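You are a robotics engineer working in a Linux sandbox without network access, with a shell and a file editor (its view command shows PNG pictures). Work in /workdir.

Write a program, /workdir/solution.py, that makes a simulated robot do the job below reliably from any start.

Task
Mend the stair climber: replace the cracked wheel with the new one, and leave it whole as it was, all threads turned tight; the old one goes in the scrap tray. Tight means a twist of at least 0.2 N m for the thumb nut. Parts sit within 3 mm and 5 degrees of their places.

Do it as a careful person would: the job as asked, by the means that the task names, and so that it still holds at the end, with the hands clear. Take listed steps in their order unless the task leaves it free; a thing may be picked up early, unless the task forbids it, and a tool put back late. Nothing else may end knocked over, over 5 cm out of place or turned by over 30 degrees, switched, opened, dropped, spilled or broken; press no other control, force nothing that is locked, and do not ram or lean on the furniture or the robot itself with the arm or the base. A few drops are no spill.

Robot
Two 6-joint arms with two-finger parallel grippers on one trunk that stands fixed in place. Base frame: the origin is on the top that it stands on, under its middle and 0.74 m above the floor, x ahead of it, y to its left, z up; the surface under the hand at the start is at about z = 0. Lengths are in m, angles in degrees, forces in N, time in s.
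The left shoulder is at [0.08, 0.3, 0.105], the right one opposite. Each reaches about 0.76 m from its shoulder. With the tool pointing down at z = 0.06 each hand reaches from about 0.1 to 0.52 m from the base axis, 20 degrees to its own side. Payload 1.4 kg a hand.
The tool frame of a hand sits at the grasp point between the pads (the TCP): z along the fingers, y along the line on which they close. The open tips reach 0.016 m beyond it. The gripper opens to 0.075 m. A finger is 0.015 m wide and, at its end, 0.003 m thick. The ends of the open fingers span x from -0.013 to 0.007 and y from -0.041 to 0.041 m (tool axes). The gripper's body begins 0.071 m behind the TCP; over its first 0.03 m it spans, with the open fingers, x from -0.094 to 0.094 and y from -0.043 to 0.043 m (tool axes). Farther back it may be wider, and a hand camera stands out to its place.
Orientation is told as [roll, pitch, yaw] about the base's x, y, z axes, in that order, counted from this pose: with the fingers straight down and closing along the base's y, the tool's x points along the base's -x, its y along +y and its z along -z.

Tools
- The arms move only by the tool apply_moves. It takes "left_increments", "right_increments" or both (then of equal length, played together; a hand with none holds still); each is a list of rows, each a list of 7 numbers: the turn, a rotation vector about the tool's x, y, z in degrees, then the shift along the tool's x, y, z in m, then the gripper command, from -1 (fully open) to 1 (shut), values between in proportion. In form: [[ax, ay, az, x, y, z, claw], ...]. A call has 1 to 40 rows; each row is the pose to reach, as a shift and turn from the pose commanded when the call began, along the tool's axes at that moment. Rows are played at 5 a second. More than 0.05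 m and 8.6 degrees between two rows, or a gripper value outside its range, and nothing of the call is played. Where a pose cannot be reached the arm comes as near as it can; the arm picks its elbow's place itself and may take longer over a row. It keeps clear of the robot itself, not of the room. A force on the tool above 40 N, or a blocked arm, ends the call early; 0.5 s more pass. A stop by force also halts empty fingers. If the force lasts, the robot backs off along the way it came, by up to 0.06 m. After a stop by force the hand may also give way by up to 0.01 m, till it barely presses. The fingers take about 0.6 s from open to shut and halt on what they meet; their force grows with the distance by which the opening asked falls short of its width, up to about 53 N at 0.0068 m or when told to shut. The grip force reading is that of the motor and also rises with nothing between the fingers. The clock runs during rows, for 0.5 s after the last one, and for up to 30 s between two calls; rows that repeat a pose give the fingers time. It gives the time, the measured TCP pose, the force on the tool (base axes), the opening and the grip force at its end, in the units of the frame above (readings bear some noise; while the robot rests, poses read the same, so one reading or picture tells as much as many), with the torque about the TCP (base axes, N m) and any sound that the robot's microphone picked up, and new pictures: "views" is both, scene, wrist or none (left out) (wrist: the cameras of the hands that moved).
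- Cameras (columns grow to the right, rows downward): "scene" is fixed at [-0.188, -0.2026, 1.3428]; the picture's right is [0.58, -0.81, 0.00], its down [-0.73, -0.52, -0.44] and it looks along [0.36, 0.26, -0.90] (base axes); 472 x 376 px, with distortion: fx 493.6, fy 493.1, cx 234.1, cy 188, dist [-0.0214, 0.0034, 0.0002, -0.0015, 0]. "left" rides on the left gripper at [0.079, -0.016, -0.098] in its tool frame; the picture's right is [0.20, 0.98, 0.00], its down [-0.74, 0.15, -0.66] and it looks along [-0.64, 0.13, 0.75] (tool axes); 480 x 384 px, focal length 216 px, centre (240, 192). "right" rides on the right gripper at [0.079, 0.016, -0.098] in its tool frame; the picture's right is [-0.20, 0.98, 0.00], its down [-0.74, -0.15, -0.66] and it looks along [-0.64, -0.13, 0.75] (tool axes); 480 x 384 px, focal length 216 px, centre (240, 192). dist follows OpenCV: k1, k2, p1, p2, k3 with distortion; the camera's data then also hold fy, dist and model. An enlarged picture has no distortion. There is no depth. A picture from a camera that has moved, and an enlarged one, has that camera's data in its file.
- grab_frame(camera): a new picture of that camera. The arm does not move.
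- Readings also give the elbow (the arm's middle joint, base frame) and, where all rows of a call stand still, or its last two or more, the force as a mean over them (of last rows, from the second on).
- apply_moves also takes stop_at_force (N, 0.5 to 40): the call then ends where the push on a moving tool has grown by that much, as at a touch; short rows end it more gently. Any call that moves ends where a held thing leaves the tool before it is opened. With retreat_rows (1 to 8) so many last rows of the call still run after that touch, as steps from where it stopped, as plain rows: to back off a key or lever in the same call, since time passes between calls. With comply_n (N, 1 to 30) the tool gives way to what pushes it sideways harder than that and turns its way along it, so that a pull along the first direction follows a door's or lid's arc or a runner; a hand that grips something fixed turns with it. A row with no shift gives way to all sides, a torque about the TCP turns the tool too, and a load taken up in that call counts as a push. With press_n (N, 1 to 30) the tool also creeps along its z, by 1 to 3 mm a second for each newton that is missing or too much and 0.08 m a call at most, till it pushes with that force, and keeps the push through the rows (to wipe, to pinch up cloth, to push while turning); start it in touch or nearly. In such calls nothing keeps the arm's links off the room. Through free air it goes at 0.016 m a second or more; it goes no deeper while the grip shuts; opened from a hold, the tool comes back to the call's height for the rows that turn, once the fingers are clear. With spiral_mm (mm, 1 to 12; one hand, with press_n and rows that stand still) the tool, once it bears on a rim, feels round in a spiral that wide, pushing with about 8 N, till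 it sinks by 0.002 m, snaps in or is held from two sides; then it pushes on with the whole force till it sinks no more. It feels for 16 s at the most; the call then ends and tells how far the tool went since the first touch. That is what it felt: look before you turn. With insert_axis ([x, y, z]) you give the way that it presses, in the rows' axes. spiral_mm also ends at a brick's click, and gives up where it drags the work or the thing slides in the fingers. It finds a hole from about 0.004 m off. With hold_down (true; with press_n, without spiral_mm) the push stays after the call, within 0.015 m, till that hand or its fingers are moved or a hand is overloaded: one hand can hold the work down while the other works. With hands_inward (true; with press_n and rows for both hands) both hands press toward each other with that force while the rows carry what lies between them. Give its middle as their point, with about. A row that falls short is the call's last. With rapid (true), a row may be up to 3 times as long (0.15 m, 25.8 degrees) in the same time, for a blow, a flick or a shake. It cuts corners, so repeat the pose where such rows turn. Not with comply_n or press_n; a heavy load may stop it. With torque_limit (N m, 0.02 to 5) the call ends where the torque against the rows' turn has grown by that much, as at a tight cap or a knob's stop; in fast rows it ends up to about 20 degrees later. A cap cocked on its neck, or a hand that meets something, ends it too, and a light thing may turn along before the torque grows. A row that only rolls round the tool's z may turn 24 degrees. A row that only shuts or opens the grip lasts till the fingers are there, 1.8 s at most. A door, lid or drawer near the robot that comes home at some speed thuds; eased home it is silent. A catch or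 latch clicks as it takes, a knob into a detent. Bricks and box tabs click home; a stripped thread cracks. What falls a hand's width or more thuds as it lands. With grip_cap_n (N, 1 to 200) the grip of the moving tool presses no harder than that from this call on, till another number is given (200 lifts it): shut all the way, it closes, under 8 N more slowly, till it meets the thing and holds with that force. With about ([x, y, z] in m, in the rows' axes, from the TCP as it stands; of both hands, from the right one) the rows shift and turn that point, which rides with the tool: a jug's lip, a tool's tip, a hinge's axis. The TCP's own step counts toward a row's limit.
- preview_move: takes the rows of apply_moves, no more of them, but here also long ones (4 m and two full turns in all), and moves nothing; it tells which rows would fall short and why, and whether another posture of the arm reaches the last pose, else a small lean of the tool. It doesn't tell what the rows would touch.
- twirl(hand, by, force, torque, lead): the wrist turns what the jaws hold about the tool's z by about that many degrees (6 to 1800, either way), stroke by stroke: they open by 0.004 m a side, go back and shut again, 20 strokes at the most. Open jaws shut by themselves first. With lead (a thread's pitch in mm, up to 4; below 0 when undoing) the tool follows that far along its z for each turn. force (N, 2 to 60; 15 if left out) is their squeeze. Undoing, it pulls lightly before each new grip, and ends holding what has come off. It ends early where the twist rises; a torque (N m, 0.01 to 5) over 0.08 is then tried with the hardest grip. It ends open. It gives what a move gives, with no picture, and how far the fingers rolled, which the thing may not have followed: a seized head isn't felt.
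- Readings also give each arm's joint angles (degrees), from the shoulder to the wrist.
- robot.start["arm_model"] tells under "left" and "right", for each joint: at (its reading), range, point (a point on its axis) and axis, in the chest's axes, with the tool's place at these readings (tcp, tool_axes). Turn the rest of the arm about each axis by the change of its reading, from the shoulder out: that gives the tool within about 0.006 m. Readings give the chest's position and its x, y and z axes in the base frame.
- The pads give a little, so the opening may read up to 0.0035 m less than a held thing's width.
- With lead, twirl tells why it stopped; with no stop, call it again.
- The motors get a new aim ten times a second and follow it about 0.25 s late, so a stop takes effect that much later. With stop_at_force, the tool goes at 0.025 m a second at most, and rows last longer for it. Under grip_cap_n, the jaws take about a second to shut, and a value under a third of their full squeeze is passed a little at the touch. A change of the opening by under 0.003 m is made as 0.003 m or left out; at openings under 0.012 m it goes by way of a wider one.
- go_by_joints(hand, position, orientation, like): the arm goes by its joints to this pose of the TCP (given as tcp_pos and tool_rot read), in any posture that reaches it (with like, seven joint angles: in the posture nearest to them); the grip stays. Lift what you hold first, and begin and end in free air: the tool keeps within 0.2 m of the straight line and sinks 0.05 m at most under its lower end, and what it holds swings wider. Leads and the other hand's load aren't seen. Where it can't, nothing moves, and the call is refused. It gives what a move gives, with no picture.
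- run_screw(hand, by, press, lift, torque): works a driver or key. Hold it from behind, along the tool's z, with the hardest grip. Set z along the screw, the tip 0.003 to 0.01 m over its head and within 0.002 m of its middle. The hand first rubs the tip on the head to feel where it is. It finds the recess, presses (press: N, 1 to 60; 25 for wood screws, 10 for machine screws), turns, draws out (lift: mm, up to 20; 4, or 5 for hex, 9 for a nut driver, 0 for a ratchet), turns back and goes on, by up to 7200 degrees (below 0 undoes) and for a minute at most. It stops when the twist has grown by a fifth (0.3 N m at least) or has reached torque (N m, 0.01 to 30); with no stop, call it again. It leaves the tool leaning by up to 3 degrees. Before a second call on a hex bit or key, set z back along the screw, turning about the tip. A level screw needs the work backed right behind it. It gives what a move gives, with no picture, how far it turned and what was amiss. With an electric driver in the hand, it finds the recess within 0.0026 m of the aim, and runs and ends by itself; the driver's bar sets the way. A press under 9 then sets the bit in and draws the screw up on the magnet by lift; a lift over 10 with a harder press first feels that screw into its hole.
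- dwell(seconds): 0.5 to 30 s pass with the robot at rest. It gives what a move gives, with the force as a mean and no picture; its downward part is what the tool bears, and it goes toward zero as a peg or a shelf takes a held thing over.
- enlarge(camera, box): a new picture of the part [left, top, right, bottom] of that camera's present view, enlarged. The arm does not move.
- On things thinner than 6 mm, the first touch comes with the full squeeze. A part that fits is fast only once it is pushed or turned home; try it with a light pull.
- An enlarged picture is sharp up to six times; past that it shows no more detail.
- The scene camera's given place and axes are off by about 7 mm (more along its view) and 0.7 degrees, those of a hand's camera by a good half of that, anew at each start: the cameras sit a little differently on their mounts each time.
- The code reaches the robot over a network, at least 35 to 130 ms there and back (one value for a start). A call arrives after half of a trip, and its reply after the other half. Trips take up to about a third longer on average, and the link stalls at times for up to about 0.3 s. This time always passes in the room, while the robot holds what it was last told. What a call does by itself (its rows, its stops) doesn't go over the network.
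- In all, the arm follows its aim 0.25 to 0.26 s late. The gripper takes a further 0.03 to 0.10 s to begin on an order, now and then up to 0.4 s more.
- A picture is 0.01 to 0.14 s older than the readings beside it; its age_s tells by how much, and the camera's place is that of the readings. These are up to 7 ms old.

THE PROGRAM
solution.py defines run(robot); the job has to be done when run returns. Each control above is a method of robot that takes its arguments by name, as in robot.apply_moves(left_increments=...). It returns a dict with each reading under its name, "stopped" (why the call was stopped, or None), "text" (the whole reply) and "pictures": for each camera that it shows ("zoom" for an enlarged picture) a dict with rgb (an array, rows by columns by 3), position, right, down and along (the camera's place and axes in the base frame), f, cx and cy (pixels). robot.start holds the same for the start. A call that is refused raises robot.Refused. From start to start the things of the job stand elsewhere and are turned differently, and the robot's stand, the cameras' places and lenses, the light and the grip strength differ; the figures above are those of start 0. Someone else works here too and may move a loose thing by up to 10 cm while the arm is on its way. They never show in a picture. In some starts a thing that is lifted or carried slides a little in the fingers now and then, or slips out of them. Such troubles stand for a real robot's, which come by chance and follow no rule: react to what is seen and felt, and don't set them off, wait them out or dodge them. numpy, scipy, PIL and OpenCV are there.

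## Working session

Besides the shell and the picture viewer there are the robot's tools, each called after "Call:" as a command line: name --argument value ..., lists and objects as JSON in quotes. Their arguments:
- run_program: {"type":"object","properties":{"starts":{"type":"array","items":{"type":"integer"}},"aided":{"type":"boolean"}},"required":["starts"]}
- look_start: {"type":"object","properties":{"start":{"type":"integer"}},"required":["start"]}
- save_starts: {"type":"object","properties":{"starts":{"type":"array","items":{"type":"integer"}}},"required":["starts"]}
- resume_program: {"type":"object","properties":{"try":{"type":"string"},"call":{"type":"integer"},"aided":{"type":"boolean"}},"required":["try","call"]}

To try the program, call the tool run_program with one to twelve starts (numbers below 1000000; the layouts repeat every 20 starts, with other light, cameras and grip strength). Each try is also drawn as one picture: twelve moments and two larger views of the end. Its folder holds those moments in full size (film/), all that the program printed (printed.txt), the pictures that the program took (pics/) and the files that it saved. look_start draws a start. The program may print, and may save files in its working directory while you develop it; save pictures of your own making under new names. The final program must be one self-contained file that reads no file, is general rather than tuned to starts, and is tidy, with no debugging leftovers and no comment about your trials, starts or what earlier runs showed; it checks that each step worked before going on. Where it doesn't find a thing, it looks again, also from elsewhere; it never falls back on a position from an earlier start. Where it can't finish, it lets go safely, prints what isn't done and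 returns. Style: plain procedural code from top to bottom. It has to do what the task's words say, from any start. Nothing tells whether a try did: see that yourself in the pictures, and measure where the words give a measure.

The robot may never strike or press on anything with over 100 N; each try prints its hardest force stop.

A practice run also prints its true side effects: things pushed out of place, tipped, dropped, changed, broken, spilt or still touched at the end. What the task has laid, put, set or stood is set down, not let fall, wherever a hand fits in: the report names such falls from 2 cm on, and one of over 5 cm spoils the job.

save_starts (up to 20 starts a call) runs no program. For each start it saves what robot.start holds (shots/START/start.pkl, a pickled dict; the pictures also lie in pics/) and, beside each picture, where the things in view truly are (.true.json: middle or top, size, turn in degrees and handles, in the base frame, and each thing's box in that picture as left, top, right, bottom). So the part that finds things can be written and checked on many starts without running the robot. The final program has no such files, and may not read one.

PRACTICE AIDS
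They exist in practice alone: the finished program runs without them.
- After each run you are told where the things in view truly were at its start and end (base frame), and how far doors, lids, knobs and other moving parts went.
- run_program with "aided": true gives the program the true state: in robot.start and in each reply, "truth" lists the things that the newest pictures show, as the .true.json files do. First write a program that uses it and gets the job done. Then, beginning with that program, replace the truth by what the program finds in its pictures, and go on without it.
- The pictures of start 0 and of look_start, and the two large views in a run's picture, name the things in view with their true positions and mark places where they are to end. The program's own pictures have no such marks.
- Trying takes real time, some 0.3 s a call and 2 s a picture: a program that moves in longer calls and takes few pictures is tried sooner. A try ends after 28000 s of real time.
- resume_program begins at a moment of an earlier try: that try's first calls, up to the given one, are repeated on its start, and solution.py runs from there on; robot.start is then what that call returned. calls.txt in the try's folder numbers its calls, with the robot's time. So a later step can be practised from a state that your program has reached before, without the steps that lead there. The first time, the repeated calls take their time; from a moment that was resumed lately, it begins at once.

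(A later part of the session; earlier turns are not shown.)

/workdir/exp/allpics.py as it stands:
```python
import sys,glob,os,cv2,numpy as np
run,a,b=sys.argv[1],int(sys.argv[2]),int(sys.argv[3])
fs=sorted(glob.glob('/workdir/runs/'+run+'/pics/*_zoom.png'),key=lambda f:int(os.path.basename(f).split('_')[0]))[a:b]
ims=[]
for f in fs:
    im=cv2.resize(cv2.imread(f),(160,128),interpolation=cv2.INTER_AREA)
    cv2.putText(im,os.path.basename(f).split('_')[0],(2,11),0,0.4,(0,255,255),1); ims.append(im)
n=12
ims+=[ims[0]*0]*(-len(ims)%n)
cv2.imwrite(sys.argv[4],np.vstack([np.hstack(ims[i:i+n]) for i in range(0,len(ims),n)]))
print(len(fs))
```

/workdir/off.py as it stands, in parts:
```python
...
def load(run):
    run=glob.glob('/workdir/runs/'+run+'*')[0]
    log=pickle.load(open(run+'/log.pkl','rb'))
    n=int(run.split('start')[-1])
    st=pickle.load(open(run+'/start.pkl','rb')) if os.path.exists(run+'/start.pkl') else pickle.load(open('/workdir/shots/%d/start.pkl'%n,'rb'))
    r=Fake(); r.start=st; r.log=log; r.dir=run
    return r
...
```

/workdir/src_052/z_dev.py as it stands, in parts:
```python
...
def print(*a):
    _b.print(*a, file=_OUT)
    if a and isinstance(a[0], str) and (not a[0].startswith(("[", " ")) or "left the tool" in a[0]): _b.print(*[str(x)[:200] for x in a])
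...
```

View /workdir/m.png

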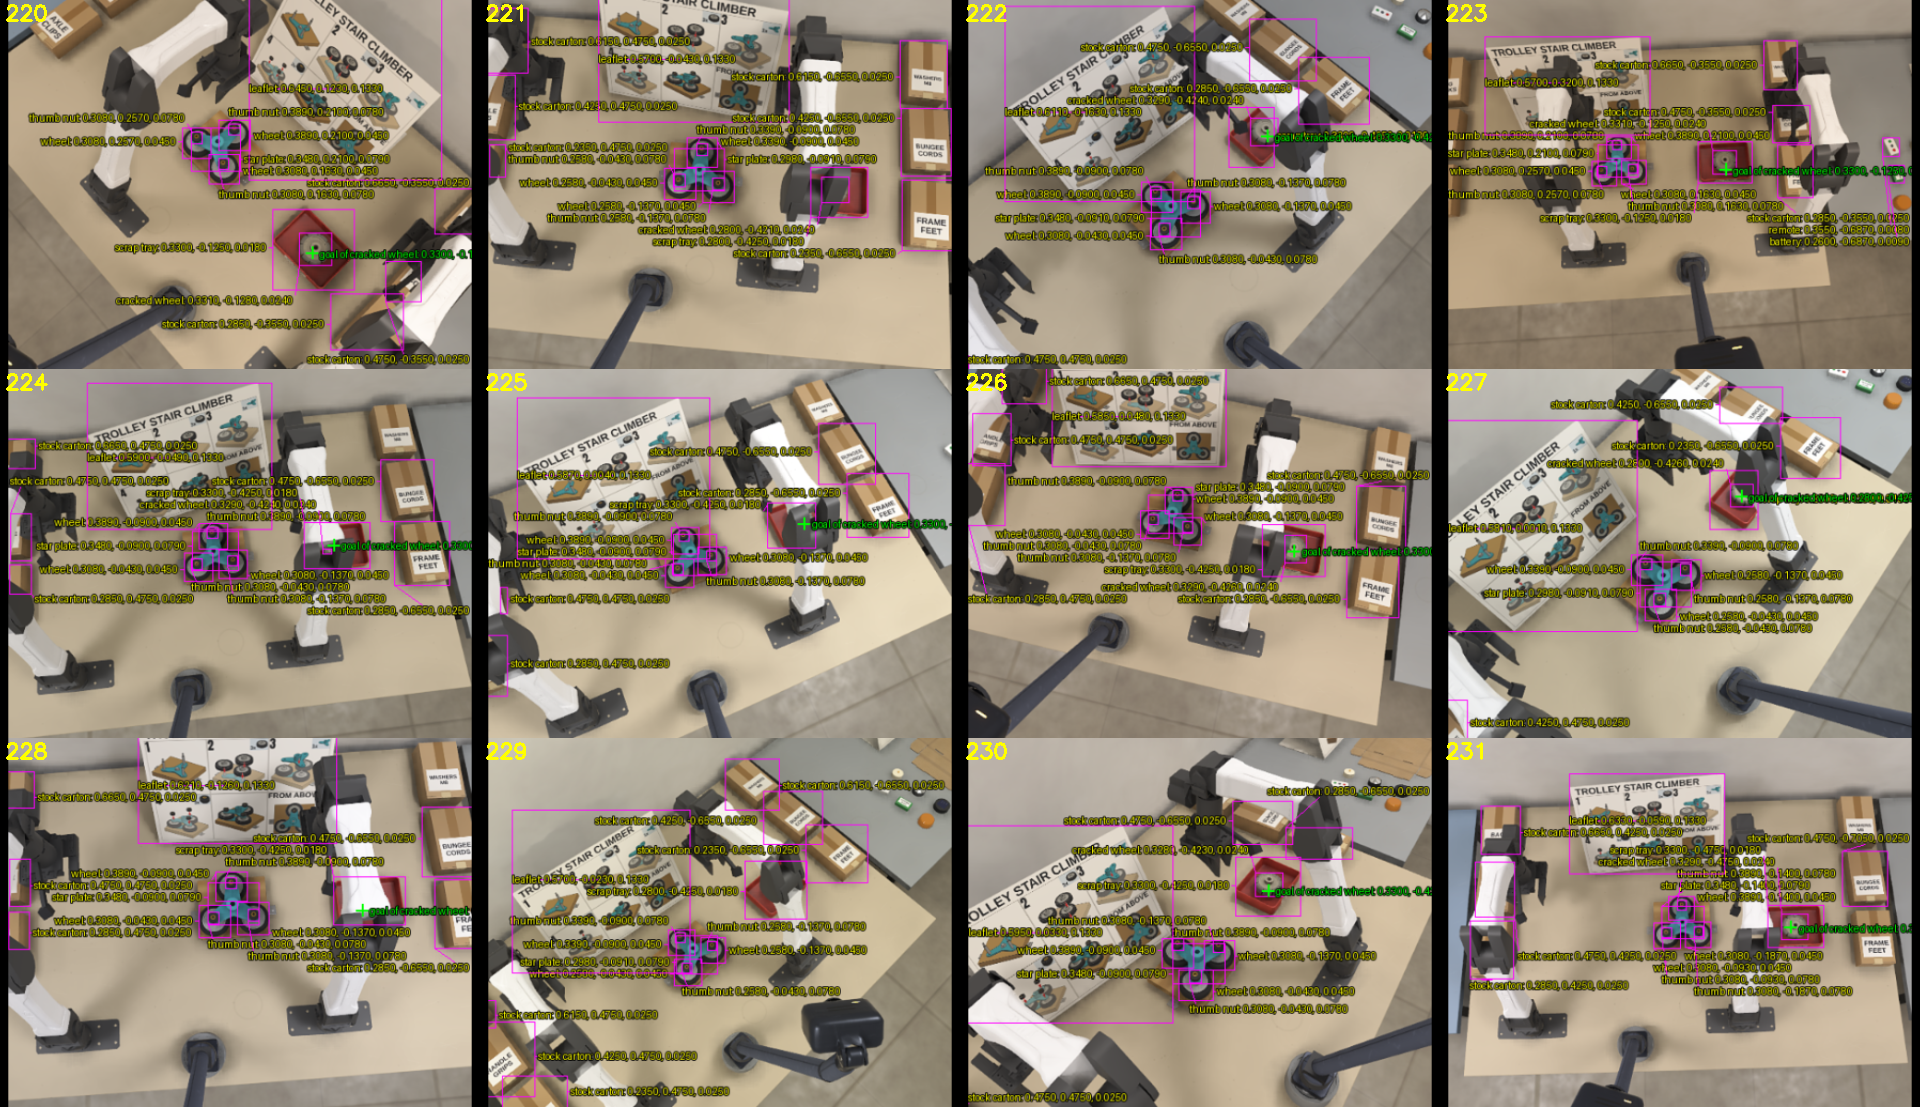

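Call:
run_program --starts '[232,233,234,235,236,237,238,239]'

```text
start 232: the program ran to its end; ended at 940 s after 485 calls; force stops 0; side effects: none; picture: runs/053_start232/film.png
truly, at the start (base frame, m): wheel middle [0.247, -0.32, 0.02], turned -72.0 degrees; wheel middle [0.389, -0.14, 0.045], turned -90.0 degrees; wheel middle [0.308, -0.093, 0.045], turned -90.0 degrees; star plate middle [0.348, -0.14, 0.08], turned -90.0 degrees; thumb nut middle [0.389, -0.14, 0.078], turned -90.0 degrees; thumb nut middle [0.308, -0.093, 0.078], turned -90.0 degrees; thumb nut middle [0.308, -0.187, 0.078], turned -90.0 degrees; cracked wheel middle [0.308, -0.187, 0.045], turned -90.0 degrees; scrap tray top [0.33, -0.475, 0.004], turned -90.0 degrees; stock carton middle [0.475, 0.425, 0.025], turned -91.0 degrees; stock carton middle [0.285, 0.425, 0.025], turned -89.0 degrees; scrap tray middle [0.33, -0.475, 0.018], turned -90.0 degrees; leaflet middle [0.58, -0.118, 0.133], turned -96.0 degrees; stock carton middle [0.665, 0.425, 0.025], turned -89.0 degrees; stock carton middle [0.475, -0.705, 0.025], turned -89.0 degrees; stock carton middle [0.285, -0.705, 0.025], turned -91.0 degrees
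truly, at the end (base frame, m): wheel middle [0.308, -0.187, 0.045], turned -71.0 degrees; wheel middle [0.389, -0.14, 0.045], turned -90.0 degrees; wheel middle [0.308, -0.093, 0.045], turned -90.0 degrees; star plate middle [0.348, -0.14, 0.079], turned -90.0 degrees; thumb nut middle [0.389, -0.14, 0.078], turned 21.0 degrees; thumb nut middle [0.308, -0.093, 0.078], turned 25.0 degrees; thumb nut middle [0.308, -0.187, 0.078], turned 27.0 degrees; cracked wheel middle [0.329, -0.474, 0.024], turned -155.0 degrees; scrap tray top [0.33, -0.475, 0.004], turned -90.0 degrees; stock carton middle [0.475, 0.425, 0.025], turned -91.0 degrees; stock carton middle [0.285, 0.425, 0.025], turned -89.0 degrees; scrap tray middle [0.33, -0.475, 0.018], turned -90.0 degrees; leaflet middle [0.58, -0.118, 0.133], turned -96.0 degrees; stock carton middle [0.665, 0.425, 0.025], turned -89.0 degrees; stock carton middle [0.475, -0.705, 0.025], turned -89.0 degrees; stock carton middle [0.285, -0.705, 0.025], turned -91.0 degrees
The stair climber is mended. Twist on its nuts (N m): 0.46 0.47 0.48

start 233: the program ran to its end; ended at 1031 s after 529 calls; force stops 0; side effects: none; picture: runs/053_start233/film.png
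truly, at the start (base frame, m): wheel middle [0.396, -0.007, 0.02], turned -1.0 degrees; wheel middle [0.268, 0.07, 0.045], turned -45.0 degrees; wheel middle [0.178, 0.046, 0.045], turned -45.0 degrees; star plate middle [0.239, 0.041, 0.08], turned -45.0 degrees; thumb nut middle [0.268, 0.07, 0.078], turned -45.0 degrees; thumb nut middle [0.178, 0.046, 0.078], turned -45.0 degrees; thumb nut middle [0.244, -0.02, 0.078], turned -45.0 degrees; cracked wheel middle [0.244, -0.02, 0.045], turned -45.0 degrees; scrap tray top [0.463, -0.209, 0.004], turned -45.0 degrees; scrap tray middle [0.463, -0.209, 0.018], turned -45.0 degrees; stock carton middle [0.594, -0.403, 0.025], turned -46.0 degrees; stock carton middle [-0.071, 0.53, 0.025], turned -46.0 degrees; stock carton middle [0.728, -0.269, 0.025], turned -44.0 degrees; leaflet middle [0.481, 0.177, 0.133], turned -50.0 degrees
truly, at the end (base frame, m): wheel middle [0.244, -0.02, 0.045], turned 162.0 degrees; wheel middle [0.268, 0.07, 0.045], turned -45.0 degrees; wheel middle [0.178, 0.046, 0.045], turned -45.0 degrees; star plate middle [0.239, 0.042, 0.079], turned -45.0 degrees; thumb nut middle [0.268, 0.07, 0.078], turned 73.0 degrees; thumb nut middle [0.178, 0.046, 0.078], turned 107.0 degrees; thumb nut middle [0.244, -0.02, 0.078], turned 58.0 degrees; cracked wheel middle [0.458, -0.207, 0.024], turned -90.0 degrees; scrap tray top [0.463, -0.209, 0.004], turned -45.0 degrees; scrap tray middle [0.463, -0.209, 0.018], turned -45.0 degrees; stock carton middle [0.594, -0.403, 0.025], turned -46.0 degrees; stock carton middle [-0.071, 0.53, 0.025], turned -46.0 degrees; stock carton middle [0.728, -0.269, 0.025], turned -44.0 degrees; leaflet middle [0.481, 0.177, 0.133], turned -50.0 degrees
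The stair climber is mended. Twist on its nuts (N m): 0.48 0.49 0.48

start 234: the program ran to its end; ended at 959 s after 488 calls; force stops 0; side effects: none; picture: runs/053_start234/film.png
truly, at the start (base frame, m): wheel middle [0.32, -0.262, 0.02], turned -116.0 degrees; wheel middle [0.389, -0.09, 0.045], turned -90.0 degrees; wheel middle [0.308, -0.043, 0.045], turned -90.0 degrees; star plate middle [0.348, -0.09, 0.08], turned -90.0 degrees; thumb nut middle [0.389, -0.09, 0.078], turned -90.0 degrees; thumb nut middle [0.308, -0.043, 0.078], turned -90.0 degrees; thumb nut middle [0.308, -0.137, 0.078], turned -90.0 degrees; cracked wheel middle [0.308, -0.137, 0.045], turned -90.0 degrees; scrap tray top [0.33, -0.425, 0.004], turned -90.0 degrees; scrap tray middle [0.33, -0.425, 0.018], turned -90.0 degrees; stock carton middle [0.475, 0.475, 0.025], turned -91.0 degrees; stock carton middle [0.285, 0.475, 0.025], turned -89.0 degrees; leaflet middle [0.561, -0.071, 0.133], turned -89.0 degrees; stock carton middle [0.665, 0.475, 0.025], turned -89.0 degrees; stock carton middle [0.475, -0.655, 0.025], turned -89.0 degrees; stock carton middle [0.285, -0.655, 0.025], turned -91.0 degrees
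truly, at the end (base frame, m): wheel middle [0.308, -0.137, 0.045], turned -91.0 degrees; wheel middle [0.389, -0.09, 0.045], turned -90.0 degrees; wheel middle [0.308, -0.043, 0.045], turned -90.0 degrees; star plate middle [0.348, -0.091, 0.079], turned -90.0 degrees; thumb nut middle [0.389, -0.09, 0.078], turned 4.0 degrees; thumb nut middle [0.308, -0.043, 0.078], turned 23.0 degrees; thumb nut middle [0.308, -0.137, 0.078], turned 3.0 degrees; cracked wheel middle [0.329, -0.425, 0.024], turned -147.0 degrees; scrap tray top [0.33, -0.425, 0.004], turned -90.0 degrees; scrap tray middle [0.33, -0.425, 0.018], turned -90.0 degrees; stock carton middle [0.475, 0.475, 0.025], turned -91.0 degrees; stock carton middle [0.285, 0.475, 0.025], turned -89.0 degrees; leaflet middle [0.561, -0.071, 0.133], turned -89.0 degrees; stock carton middle [0.665, 0.475, 0.025], turned -89.0 degrees; stock carton middle [0.475, -0.655, 0.025], turned -89.0 degrees; stock carton middle [0.285, -0.655, 0.025], turned -91.0 degrees
The stair climber is mended. Twist on its nuts (N m): 0.50 0.51 0.46

start 235: the program ran to its end; ended at 959 s after 494 calls; force stops 0; side effects: none; picture: runs/053_start235/film.png
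truly, at the start (base frame, m): wheel middle [0.127, -0.159, 0.02], turned -58.0 degrees; wheel middle [0.389, -0.09, 0.045], turned -90.0 degrees; wheel middle [0.308, -0.043, 0.045], turned -90.0 degrees; star plate middle [0.348, -0.09, 0.08], turned -90.0 degrees; thumb nut middle [0.389, -0.09, 0.078], turned -90.0 degrees; thumb nut middle [0.308, -0.043, 0.078], turned -90.0 degrees; thumb nut middle [0.308, -0.137, 0.078], turned -90.0 degrees; cracked wheel middle [0.308, -0.137, 0.045], turned -90.0 degrees; scrap tray top [0.33, -0.425, 0.004], turned -90.0 degrees; scrap tray middle [0.33, -0.425, 0.018], turned -90.0 degrees; stock carton middle [0.475, 0.475, 0.025], turned -91.0 degrees; stock carton middle [0.285, 0.475, 0.025], turned -89.0 degrees; leaflet middle [0.629, -0.105, 0.133], turned -87.0 degrees; stock carton middle [0.665, 0.475, 0.025], turned -89.0 degrees; stock carton middle [0.475, -0.655, 0.025], turned -89.0 degrees; stock carton middle [0.285, -0.655, 0.025], turned -91.0 degrees
truly, at the end (base frame, m): wheel middle [0.308, -0.137, 0.045], turned -116.0 degrees; wheel middle [0.389, -0.09, 0.045], turned -90.0 degrees; wheel middle [0.308, -0.043, 0.045], turned -90.0 degrees; star plate middle [0.348, -0.09, 0.079], turned -90.0 degrees; thumb nut middle [0.389, -0.09, 0.078], turned 44.0 degrees; thumb nut middle [0.308, -0.043, 0.078], turned 29.0 degrees; thumb nut middle [0.308, -0.137, 0.078], turned 59.0 degrees; cracked wheel middle [0.328, -0.423, 0.024], turned -145.0 degrees; scrap tray top [0.33, -0.425, 0.004], turned -90.0 degrees; scrap tray middle [0.33, -0.425, 0.018], turned -90.0 degrees; stock carton middle [0.475, 0.475, 0.025], turned -91.0 degrees; stock carton middle [0.285, 0.475, 0.025], turned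 -89.0 degrees; leaflet middle [0.629, -0.105, 0.133], turned -87.0 degrees; stock carton middle [0.665, 0.475, 0.025], turned -89.0 degrees; stock carton middle [0.475, -0.655, 0.025], turned -89.0 degrees; stock carton middle [0.285, -0.655, 0.025], turned -91.0 degrees
The stair climber is mended. Twist on its nuts (N m): 0.49 0.47 0.49

start 236: the program ran to its end; ended at 1002 s after 525 calls; force stops 0; side effects: none; picture: runs/053_start236/film.png
truly, at the start (base frame, m): wheel middle [0.374, -0.309, 0.02], turned -108.0 degrees; wheel middle [0.389, -0.14, 0.045], turned -90.0 degrees; wheel middle [0.308, -0.093, 0.045], turned -90.0 degrees; star plate middle [0.348, -0.14, 0.08], turned -90.0 degrees; thumb nut middle [0.389, -0.14, 0.078], turned -90.0 degrees; thumb nut middle [0.308, -0.093, 0.078], turned -90.0 degrees; cracked wheel middle [0.308, -0.187, 0.045], turned -90.0 degrees; scrap tray top [0.33, -0.475, 0.004], turned -90.0 degrees; stock carton middle [0.475, 0.425, 0.025], turned -91.0 degrees; stock carton middle [0.285, 0.425, 0.025], turned -89.0 degrees; scrap tray middle [0.33, -0.475, 0.018], turned -90.0 degrees; leaflet middle [0.638, -0.174, 0.133], turned -88.0 degrees; stock carton middle [0.665, 0.425, 0.025], turned -89.0 degrees; stock carton middle [0.475, -0.705, 0.025], turned -89.0 degrees; stock carton middle [0.285, -0.705, 0.025], turned -91.0 degrees
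truly, at the end (base frame, m): wheel middle [0.308, -0.187, 0.045], turned 8.0 degrees; wheel middle [0.389, -0.14, 0.045], turned -90.0 degrees; wheel middle [0.308, -0.093, 0.045], turned -90.0 degrees; star plate middle [0.348, -0.14, 0.079], turned -90.0 degrees; thumb nut middle [0.389, -0.14, 0.078], turned 23.0 degrees; thumb nut middle [0.308, -0.093, 0.078], turned 27.0 degrees; thumb nut middle [0.308, -0.187, 0.078], turned 32.0 degrees; cracked wheel middle [0.328, -0.473, 0.024], turned -146.0 degrees; scrap tray top [0.33, -0.475, 0.004], turned -90.0 degrees; stock carton middle [0.475, 0.425, 0.025], turned -91.0 degrees; stock carton middle [0.285, 0.425, 0.025], turned -89.0 degrees; scrap tray middle [0.33, -0.475, 0.018], turned -90.0 degrees; leaflet middle [0.638, -0.174, 0.133], turned -88.0 degrees; stock carton middle [0.665, 0.425, 0.025], turned -89.0 degrees; stock carton middle [0.475, -0.705, 0.025], turned -89.0 degrees; stock carton middle [0.285, -0.705, 0.025], turned -91.0 degrees
The stair climber is mended. Twist on its nuts (N m): 0.48 0.49 0.49

start 237: the program ran to its end; ended at 990 s after 431 calls; force stops 0; side effects: none; picture: runs/053_start237/film.png
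truly, at the start (base frame, m): wheel middle [0.194, -0.204, 0.02], turned 72.0 degrees; wheel middle [0.389, -0.09, 0.045], turned -90.0 degrees; wheel middle [0.308, -0.043, 0.045], turned -90.0 degrees; star plate middle [0.348, -0.09, 0.08], turned -90.0 degrees; thumb nut middle [0.389, -0.09, 0.078], turned -90.0 degrees; thumb nut middle [0.308, -0.043, 0.078], turned -90.0 degrees; thumb nut middle [0.308, -0.137, 0.078], turned -90.0 degrees; cracked wheel middle [0.308, -0.137, 0.045], turned -90.0 degrees; scrap tray top [0.33, -0.425, 0.004], turned -90.0 degrees; scrap tray middle [0.33, -0.425, 0.018], turned -90.0 degrees; stock carton middle [0.475, 0.475, 0.025], turned -91.0 degrees; stock carton middle [0.285, 0.475, 0.025], turned -89.0 degrees; leaflet middle [0.558, -0.088, 0.133], turned -87.0 degrees; stock carton middle [0.665, 0.475, 0.025], turned -89.0 degrees; stock carton middle [0.475, -0.655, 0.025], turned -89.0 degrees; stock carton middle [0.285, -0.655, 0.025], turned -91.0 degrees
truly, at the end (base frame, m): wheel middle [0.147, -0.255, 0.02], turned 57.0 degrees; wheel middle [0.389, -0.09, 0.045], turned -90.0 degrees; wheel middle [0.308, -0.043, 0.045], turned -90.0 degrees; star plate middle [0.167, -0.064, 0.014], turned -59.0 degrees; thumb nut middle [0.301, -0.266, 0.008], turned -99.0 degrees; thumb nut middle [0.384, -0.259, 0.008], turned -107.0 degrees; thumb nut middle [0.235, 0.017, 0.008], turned -2.0 degrees; cracked wheel middle [0.329, -0.425, 0.024], turned -151.0 degrees; scrap tray top [0.33, -0.425, 0.004], turned -90.0 degrees; scrap tray middle [0.33, -0.425, 0.018], turned -90.0 degrees; stock carton middle [0.475, 0.475, 0.025], turned -91.0 degrees; stock carton middle [0.285, 0.475, 0.025], turned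 -89.0 degrees; leaflet middle [0.558, -0.088, 0.133], turned -87.0 degrees; stock carton middle [0.665, 0.475, 0.025], turned -89.0 degrees; stock carton middle [0.475, -0.655, 0.025], turned -89.0 degrees; stock carton middle [0.285, -0.655, 0.025], turned -91.0 degrees
Stopped: the new wheel can't be found within reach
Not done: the new wheel isn't on; the plate isn't back on; not all nuts are tight

start 238: the program ran to its end; ended at 995 s after 518 calls; force stops 0; side effects: none; picture: runs/053_start238/film.png
truly, at the start (base frame, m): wheel middle [0.146, -0.208, 0.02], turned -96.0 degrees; wheel middle [0.389, -0.14, 0.045], turned -90.0 degrees; wheel middle [0.308, -0.093, 0.045], turned -90.0 degrees; star plate middle [0.348, -0.14, 0.08], turned -90.0 degrees; thumb nut middle [0.389, -0.14, 0.078], turned -90.0 degrees; thumb nut middle [0.308, -0.093, 0.078], turned -90.0 degrees; thumb nut middle [0.308, -0.187, 0.078], turned -90.0 degrees; cracked wheel middle [0.308, -0.187, 0.045], turned -90.0 degrees; scrap tray top [0.33, -0.475, 0.004], turned -90.0 degrees; stock carton middle [0.475, 0.425, 0.025], turned -91.0 degrees; stock carton middle [0.285, 0.425, 0.025], turned -89.0 degrees; scrap tray middle [0.33, -0.475, 0.018], turned -90.0 degrees; stock carton middle [0.665, 0.425, 0.025], turned -89.0 degrees; leaflet middle [0.644, 0.002, 0.133], turned -88.0 degrees; stock carton middle [0.475, -0.705, 0.025], turned -89.0 degrees; stock carton middle [0.285, -0.705, 0.025], turned -91.0 degrees
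truly, at the end (base frame, m): wheel middle [0.308, -0.187, 0.045], turned -58.0 degrees; wheel middle [0.389, -0.14, 0.045], turned -90.0 degrees; wheel middle [0.308, -0.093, 0.045], turned -90.0 degrees; star plate middle [0.348, -0.14, 0.079], turned -90.0 degrees; thumb nut middle [0.389, -0.14, 0.078], turned 17.0 degrees; thumb nut middle [0.308, -0.093, 0.078], turned 30.0 degrees; thumb nut middle [0.308, -0.187, 0.078], turned 31.0 degrees; cracked wheel middle [0.33, -0.473, 0.024], turned -147.0 degrees; scrap tray top [0.33, -0.475, 0.004], turned -90.0 degrees; stock carton middle [0.475, 0.425, 0.025], turned -91.0 degrees; stock carton middle [0.285, 0.425, 0.025], turned -89.0 degrees; scrap tray middle [0.33, -0.475, 0.018], turned -90.0 degrees; stock carton middle [0.665, 0.425, 0.025], turned -89.0 degrees; leaflet middle [0.644, 0.002, 0.133], turned -88.0 degrees; stock carton middle [0.475, -0.705, 0.025], turned -89.0 degrees; stock carton middle [0.285, -0.705, 0.025], turned -91.0 degrees
The stair climber is mended. Twist on its nuts (N m): 0.52 0.46 0.47

start 239: the program ran to its end; ended at 992 s after 494 calls; force stops 0; side effects: none; picture: runs/053_start239/film.png
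truly, at the start (base frame, m): wheel middle [0.252, -0.27, 0.02], turned 122.0 degrees; wheel middle [0.339, -0.09, 0.045], turned -90.0 degrees; wheel middle [0.258, -0.043, 0.045], turned -90.0 degrees; star plate middle [0.298, -0.09, 0.08], turned -90.0 degrees; thumb nut middle [0.339, -0.09, 0.078], turned -90.0 degrees; thumb nut middle [0.258, -0.043, 0.078], turned -90.0 degrees; thumb nut middle [0.258, -0.137, 0.078], turned -90.0 degrees; cracked wheel middle [0.258, -0.137, 0.045], turned -90.0 degrees; leaflet middle [0.52, -0.202, 0.133], turned -88.0 degrees; stock carton middle [0.425, 0.475, 0.025], turned -91.0 degrees; scrap tray middle [0.28, -0.425, 0.018], turned -90.0 degrees; stock carton middle [0.235, 0.475, 0.025], turned -89.0 degrees; stock carton middle [0.615, 0.475, 0.025], turned -89.0 degrees; stock carton middle [0.425, -0.655, 0.025], turned -89.0 degrees; stock carton middle [0.235, -0.655, 0.025], turned -91.0 degrees; stock carton middle [0.615, -0.655, 0.025], turned -91.0 degrees
truly, at the end (base frame, m): wheel middle [0.258, -0.137, 0.045], turned 153.0 degrees; wheel middle [0.339, -0.09, 0.045], turned -90.0 degrees; wheel middle [0.258, -0.043, 0.045], turned -90.0 degrees; star plate middle [0.298, -0.09, 0.079], turned -91.0 degrees; thumb nut middle [0.339, -0.09, 0.078], turned 49.0 degrees; thumb nut middle [0.258, -0.043, 0.078], turned 30.0 degrees; thumb nut middle [0.258, -0.137, 0.078], turned 30.0 degrees; cracked wheel middle [0.278, -0.423, 0.024], turned -155.0 degrees; leaflet middle [0.52, -0.202, 0.133], turned -88.0 degrees; stock carton middle [0.425, 0.475, 0.025], turned -91.0 degrees; scrap tray middle [0.28, -0.425, 0.018], turned -90.0 degrees; stock carton middle [0.235, 0.475, 0.025],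 turned -89.0 degrees; stock carton middle [0.615, 0.475, 0.025], turned -89.0 degrees; stock carton middle [0.425, -0.655, 0.025], turned -89.0 degrees; stock carton middle [0.235, -0.655, 0.025], turned -91.0 degrees; stock carton middle [0.615, -0.655, 0.025], turned -91.0 degrees
The stair climber is mended. Twist on its nuts (N m): 0.46 0.51 0.48
```

View /workdir/runs/053_start237/film.png

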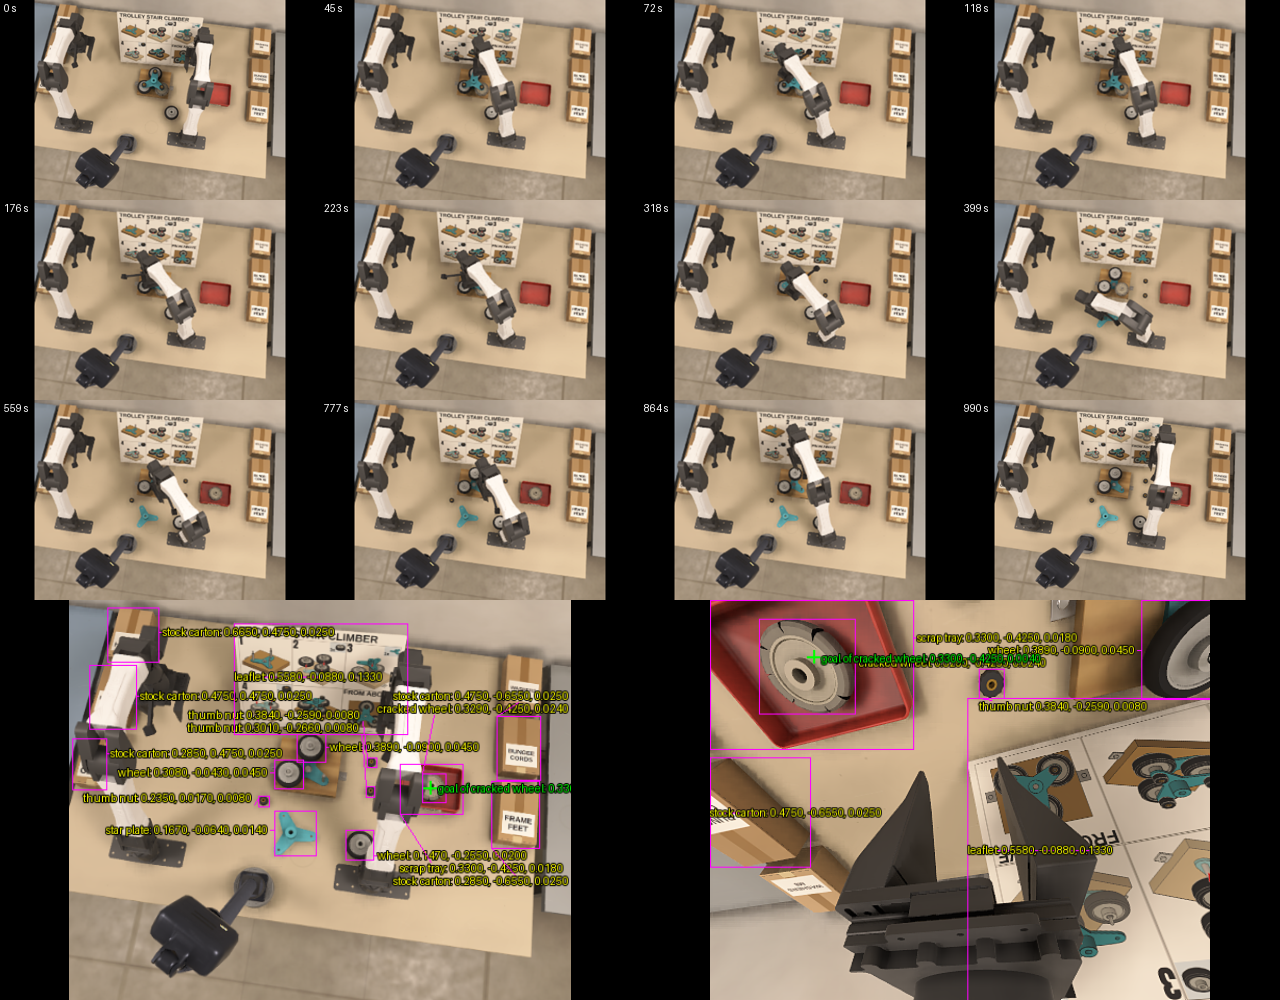

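```bash
cd /workdir; python exp/allpics.py 053_start237 0 108 m.png; python exp/allpics.py 053_start237 108 260 o.png; awk '$2>440' runs/053_start237/calls.txt | awk '{printf "%s:%s:%s  ", $1,$2,substr($4,1,3)}'
```

```text
108
152
216:440.3:app  217:440.3:enl  218:444.3:app  219:444.4:enl  220:444.6:enl  221:446.6:enl  222:448.9:enl  223:450.8:enl  224:453.1:enl  225:455.3:enl  226:457.4:enl  227:459.6:enl  228:469.0:app  229:469.1:enl  230:469.3:enl  231:471.8:enl  232:474.2:enl  233:476.5:enl  234:478.9:enl  235:481.1:enl  236:483.5:enl  237:485.9:enl  238:488.0:enl  239:490.4:enl  240:493.0:enl  241:495.5:enl  242:497.8:enl  243:499.9:enl  244:510.3:app  245:510.3:enl  246:510.6:enl  247:513.6:enl  248:516.6:enl  249:519.5:enl  250:522.5:enl  251:525.4:enl  252:527.9:enl  253:533.8:app  254:533.9:enl  255:534.2:enl  256:536.7:enl  257:539.6:enl  258:542.8:enl  259:545.4:enl  260:548.6:enl  261:558.8:app  262:558.9:enl  263:559.0:enl  264:561.2:enl  265:563.5:enl  266:563.8:enl  267:570.7:app  268:570.8:enl  269:571.1:enl  270:573.4:enl  271:576.6:enl  272:579.1:enl  273:589.9:app  274:590.0:enl  275:590.2:enl  276:591.9:enl  277:593.8:enl  278:595.9:enl  279:598.6:enl  280:601.0:enl  281:603.4:enl  282:610.5:app  283:610.6:enl  284:610.7:enl  285:611.1:enl  286:613.2:enl  287:615.8:enl  288:618.3:enl  289:620.9:enl  290:623.5:enl  291:630.6:app  292:630.6:enl  293:630.9:enl  294:633.8:enl  295:636.7:enl  296:639.5:enl  297:642.2:enl  298:644.9:enl  299:647.9:enl  300:651.1:enl  301:653.8:enl  302:657.2:enl  303:660.0:enl  304:671.0:app  305:671.0:enl  306:671.4:enl  307:674.0:enl  308:676.9:enl  309:688.0:app  310:688.0:enl  311:688.3:enl  312:691.1:enl  313:691.4:enl  314:698.7:app  315:698.8:enl  316:699.0:enl  317:701.2:enl  318:701.5:enl  319:711.2:app  320:711.3:enl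  321:711.6:enl  322:713.8:enl  323:716.4:enl  324:727.3:app  325:727.3:enl  326:727.6:enl  327:730.1:enl  328:732.8:enl  329:735.8:enl  330:739.0:enl  331:741.6:enl  332:753.5:app  333:753.6:enl  334:753.8:enl  335:756.0:enl  336:758.6:enl  337:761.0:enl  338:763.7:enl  339:766.6:enl  340:768.2:enl  341:777.0:app  342:777.0:enl  343:777.3:enl  344:779.5:enl  345:781.5:enl  346:784.0:enl  347:786.1:enl  348:788.7:enl  349:791.0:enl  350:793.7:enl  351:804.6:app  352:804.7:enl  353:804.9:enl  354:806.9:enl  355:809.4:enl  356:812.3:enl  357:815.0:enl  358:817.5:enl  359:819.9:enl  360:822.7:enl  361:824.9:enl  362:827.4:enl  363:830.2:enl  364:836.0:app  365:836.1:enl  366:836.2:enl  367:836.4:enl  368:838.6:enl  369:841.4:enl  370:844.0:enl  371:846.6:enl  372:849.5:enl  373:851.4:enl  374:853.8:enl  375:857.7:app  376:857.7:enl  377:857.9:enl  378:858.1:enl  379:860.9:enl  380:863.7:enl  381:865.6:enl  382:867.9:enl  383:870.6:enl  384:872.9:enl  385:875.0:enl  386:877.4:enl  387:885.4:app  388:885.4:enl  389:885.6:enl  390:885.8:enl  391:888.6:enl  392:891.2:enl  393:894.0:enl  394:896.7:enl  395:899.0:enl  396:901.8:enl  397:904.1:enl  398:906.5:enl  399:908.8:enl  400:911.3:enl  401:913.7:enl  402:921.9:app  403:922.0:enl  404:922.1:enl  405:922.4:enl  406:925.1:enl  407:927.2:enl  408:930.0:enl  409:932.9:enl  410:935.3:enl  411:938.0:enl  412:940.2:enl  413:942.7:enl  414:948.5:app  415:948.5:enl  416:948.7:enl  417:948.9:enl  418:950.8:enl  419:952.9:enl  420:955.0:enl  421:957.2:enl  422:968.0:app  423:968.1:enl  424:968.2:enl  425:968.5:enl  426:970.9:enl  427:973.2:enl  428:975.4:enl  429:984.0:app  430:985.4:app  431:990.0:app  
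```

View /workdir/m.png

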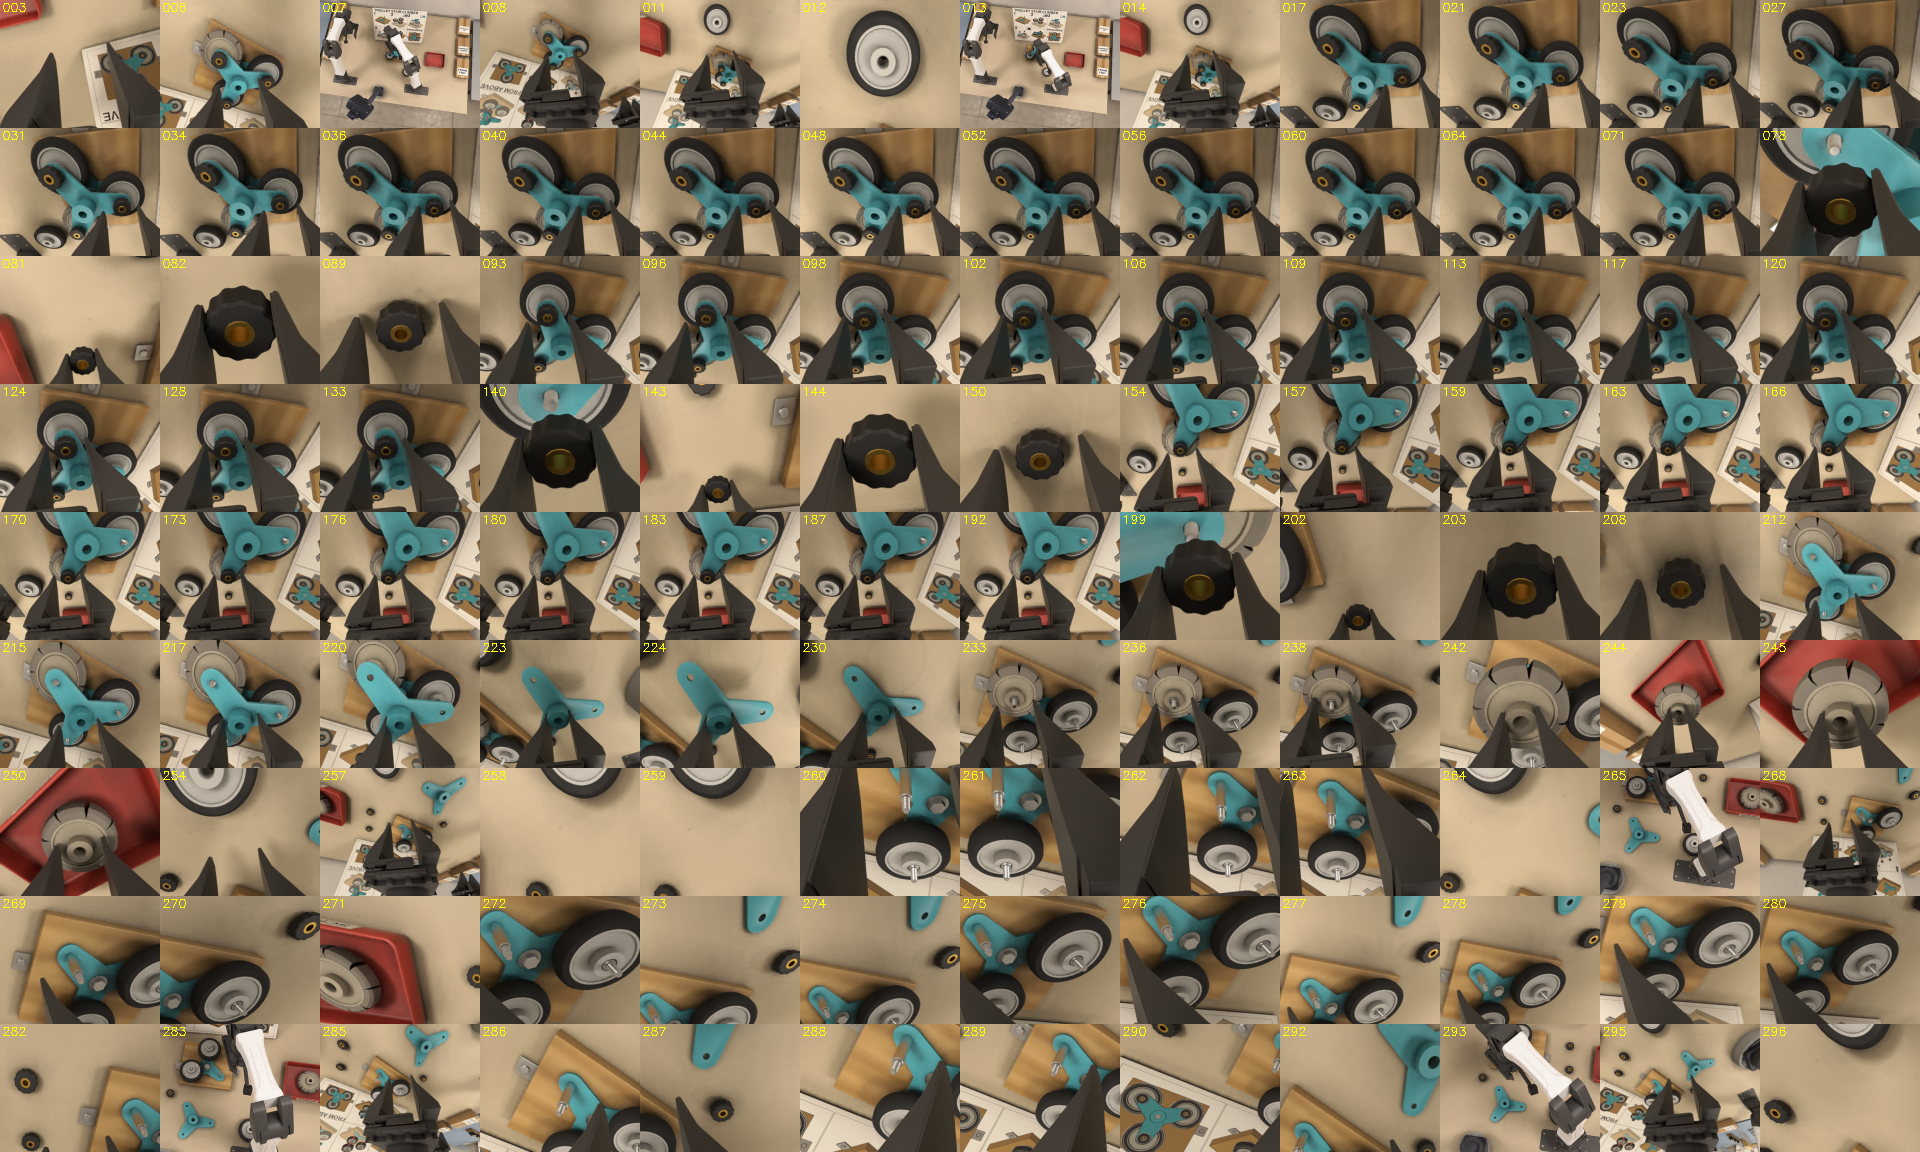

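```bash
cd /workdir; python - <<'E'
import glob,json,os
for r in sorted(glob.glob('runs/05[123]_*')+glob.glob('runs/041_*')):
    fs=sorted(glob.glob(r+'/pics/*_zoom.json'),key=lambda f:int(os.path.basename(f).split('_')[0]))
    full=[]
    for f in fs:
        d=json.load(open(f))
        if d['position'][2]<0.5 and d['f']<220 and abs(d['cx']-240)<3 and abs(d['cy']-192)<3: full.append(int(os.path.basename(f).split('_')[0]))
    print(r,[n for n in full if n>20][:12])
E
sed -n '/^def loose/,/^def grasp_poses/p' solution.py
```

```text
runs/041_start200 [401, 403, 405, 411, 417, 422, 427, 433, 438, 443, 449, 454]
runs/041_start201 []
runs/041_start202 []
runs/041_start203 [138, 142, 145, 149, 152, 159, 163, 176, 199, 407, 424, 428]
runs/041_start204 [459, 541]
runs/041_start205 []
runs/041_start206 []
runs/041_start207 []
runs/041_start208 [431]
runs/041_start209 []
runs/051_start210 [415]
runs/051_start211 [150]
runs/051_start212 [147, 150, 154, 157, 161, 164, 168, 171, 175, 180, 419]
runs/051_start213 []
runs/051_start214 [404]
runs/051_start215 []
runs/051_start216 []
runs/051_start217 []
runs/051_start218 [148, 378]
runs/051_start219 []
runs/052_start220 [406, 439, 449]
runs/052_start221 []
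runs/052_start222 []
runs/052_start223 [147, 151, 154, 158, 161, 165, 168, 171, 181, 389, 440, 445]
runs/052_start224 []
runs/052_start225 []
runs/052_start226 [381]
runs/052_start227 []
runs/052_start228 [383]
runs/052_start229 [242]
runs/052_start230 [412]
runs/052_start231 [392, 479, 494]
runs/053_start232 [260, 388]
runs/053_start233 [245, 421]
runs/053_start234 [384]
runs/053_start235 []
runs/053_start236 [249]
runs/053_start237 [257, 268, 285, 295, 304, 310, 317, 327, 336, 350, 355, 361]
runs/053_start238 [257, 418]
runs/053_start239 []
def loose(job, but):
    """The things that are known to lie on the bench or in the tray."""
    return [part for part in job["parts"]
            if part["place"] in ("bench", "tray") and part["pose"] is not None and part is not but]


def obstacles(job, but=None):
    """Everything known to stand on the bench, as solids."""
    local = np.array(climber_solids(job, but) + board_solids())
    solids = np.c_[carry(job["climber"], local[:, :3] * [1, 1, 0])[:, :2], local[:, 2:]].tolist()
    return np.array(solids + [solid for part in loose(job, but) for solid in solids_of(part["kind"], part["pose"])])


def overlap(points, solids, margin):
    """How far the points would have to rise to be clear over all solids within the margin."""
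    near = np.linalg.norm(points[:, None, :2] - solids[:, :2], axis=-1) < solids[:, 2] + margin
    return max(0.0, ((solids[:, 4] - points[:, None, 2]) * near).max())


def load_points(arm):
    points = hand_points(arm["opening"])
    if arm["held"]:
        solids = solids_of(arm["held"]["kind"], np.eye(4))
        points = np.vstack([points] + [carry(arm["grasp"], hull_of(solid)[:12]) for solid in solids])
    return points


def travel(arm, job, goal, opening=None):
    """Goes up, across and down to a pose, no higher than it takes to clear what is on the way."""
    start, solids, points = tool(arm), obstacles(job), load_points(arm)
    if distance(start[:3, 3], goal[:3, 3]) > 0.04:
        # A loose thing may have been moved anywhere.
        solids = np.vstack([solids, [0, 0, 1, 0, KINDS["wheel"]["height"]]])
    height = max(start[2, 3], goal[2, 3])
    for _ in range(4):
        lifted, over = raised(start, height - start[2, 3]), raised(goal, height - goal[2, 3])
        across = line(arm, lifted, over, 0.02)
        rise = max(overlap(carry(raised(forward(arm, q + arm["offset"])[0], -0.014), points), solids, 0.02)
                   for q in across)
        if rise < 0.001:
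            break
        height += rise
    path = line(arm, start, lifted, 0.01) if height > start[2, 3] + 0.002 else []
    path += across + (line(arm, over, goal, 0.01) if height > goal[2, 3] + 0.002 else [])
    if follow(arm, path, opening=opening):
        raise Trouble("the hand ran into something")


def clear_of_robot(job, position, margin):
    """Whether a position, or each of several, lies ahead of the trunk and this far from it and the shoulders."""
    feet = np.array([arm["points"][0, :2] for arm in job["arms"]] + [(-0.03, 0)])
    ahead = position[..., 0] > margin - 0.1
    return ahead & (np.linalg.norm(position[..., None, :2] - feet, axis=-1).min(-1) > margin)


def leans_safely(T):
    """Whether a hand at this pose keeps its body off the bench and its wrist from the trunk."""
    tcp, wrist = np.linalg.norm(carry(T, [(0, 0, 0), WRIST])[:, :2], axis=1)
    return lean(T, -UP) < MOST_PITCH + 3 and wrist > min(tcp, 0.25) - 0.02


def into_leaflet(job, T, points):
    """How far a hand at this pose may reach into the leaflet, which leans back beyond the climber's front."""
    local = inverse(job["climber"]) @ T
    x, _, z = carry(local, np.vstack([points, WRIST])).T
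    return max(0.0, (x - LEAFLET["slope"] * z).max() - max(LEAFLET["nearest"], local[0, 3] + 0.02))


def rated_poses(arm, job, part, make_pose, rise):
    """The tool poses, by yaw, at which the hand is clear and can also stand higher: (cost, pose)."""
    solids, points = obstacles(job, but=part), hand_points(KINDS[part["kind"]]["width"] + FINGER_ROOM)
    facing, rated = bearing(arm, make_pose(0)[:3, 3]), []
    for angle in (0, 30, -30, 60, -60, 90, -90):
        T = make_pose(facing + angle)
        if not leans_safely(T):
            continue
        try:
            low, high = (forward(arm, eased(arm, raised(T, up)) + arm["offset"])[0] for up in (0, rise))
        except Trouble:
            continue
        # Open fingers bear a lean about their closing line better than one across it.
        weights = [1 if arm["held"] else 3, 1, 1]
        forced = [np.linalg.norm(weights * turn_vector(T[:3, :3].T @ reached[:3, :3])) for reached in (low, high)]
        crowding = sum(overlap(carry(low, points), solids, margin) > 0 for margin in (0.004, 0.008, 0.012, 0.016, 0.02))
        if crowding < 5:
            cost = np.degrees(np.mean(forced)) + abs(angle) / 120 + 3 * crowding + 500 * into_leaflet(job, low, points)
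            rated.append((cost, low))
    return rated


def grasp_poses(arm, job, part, where):
```

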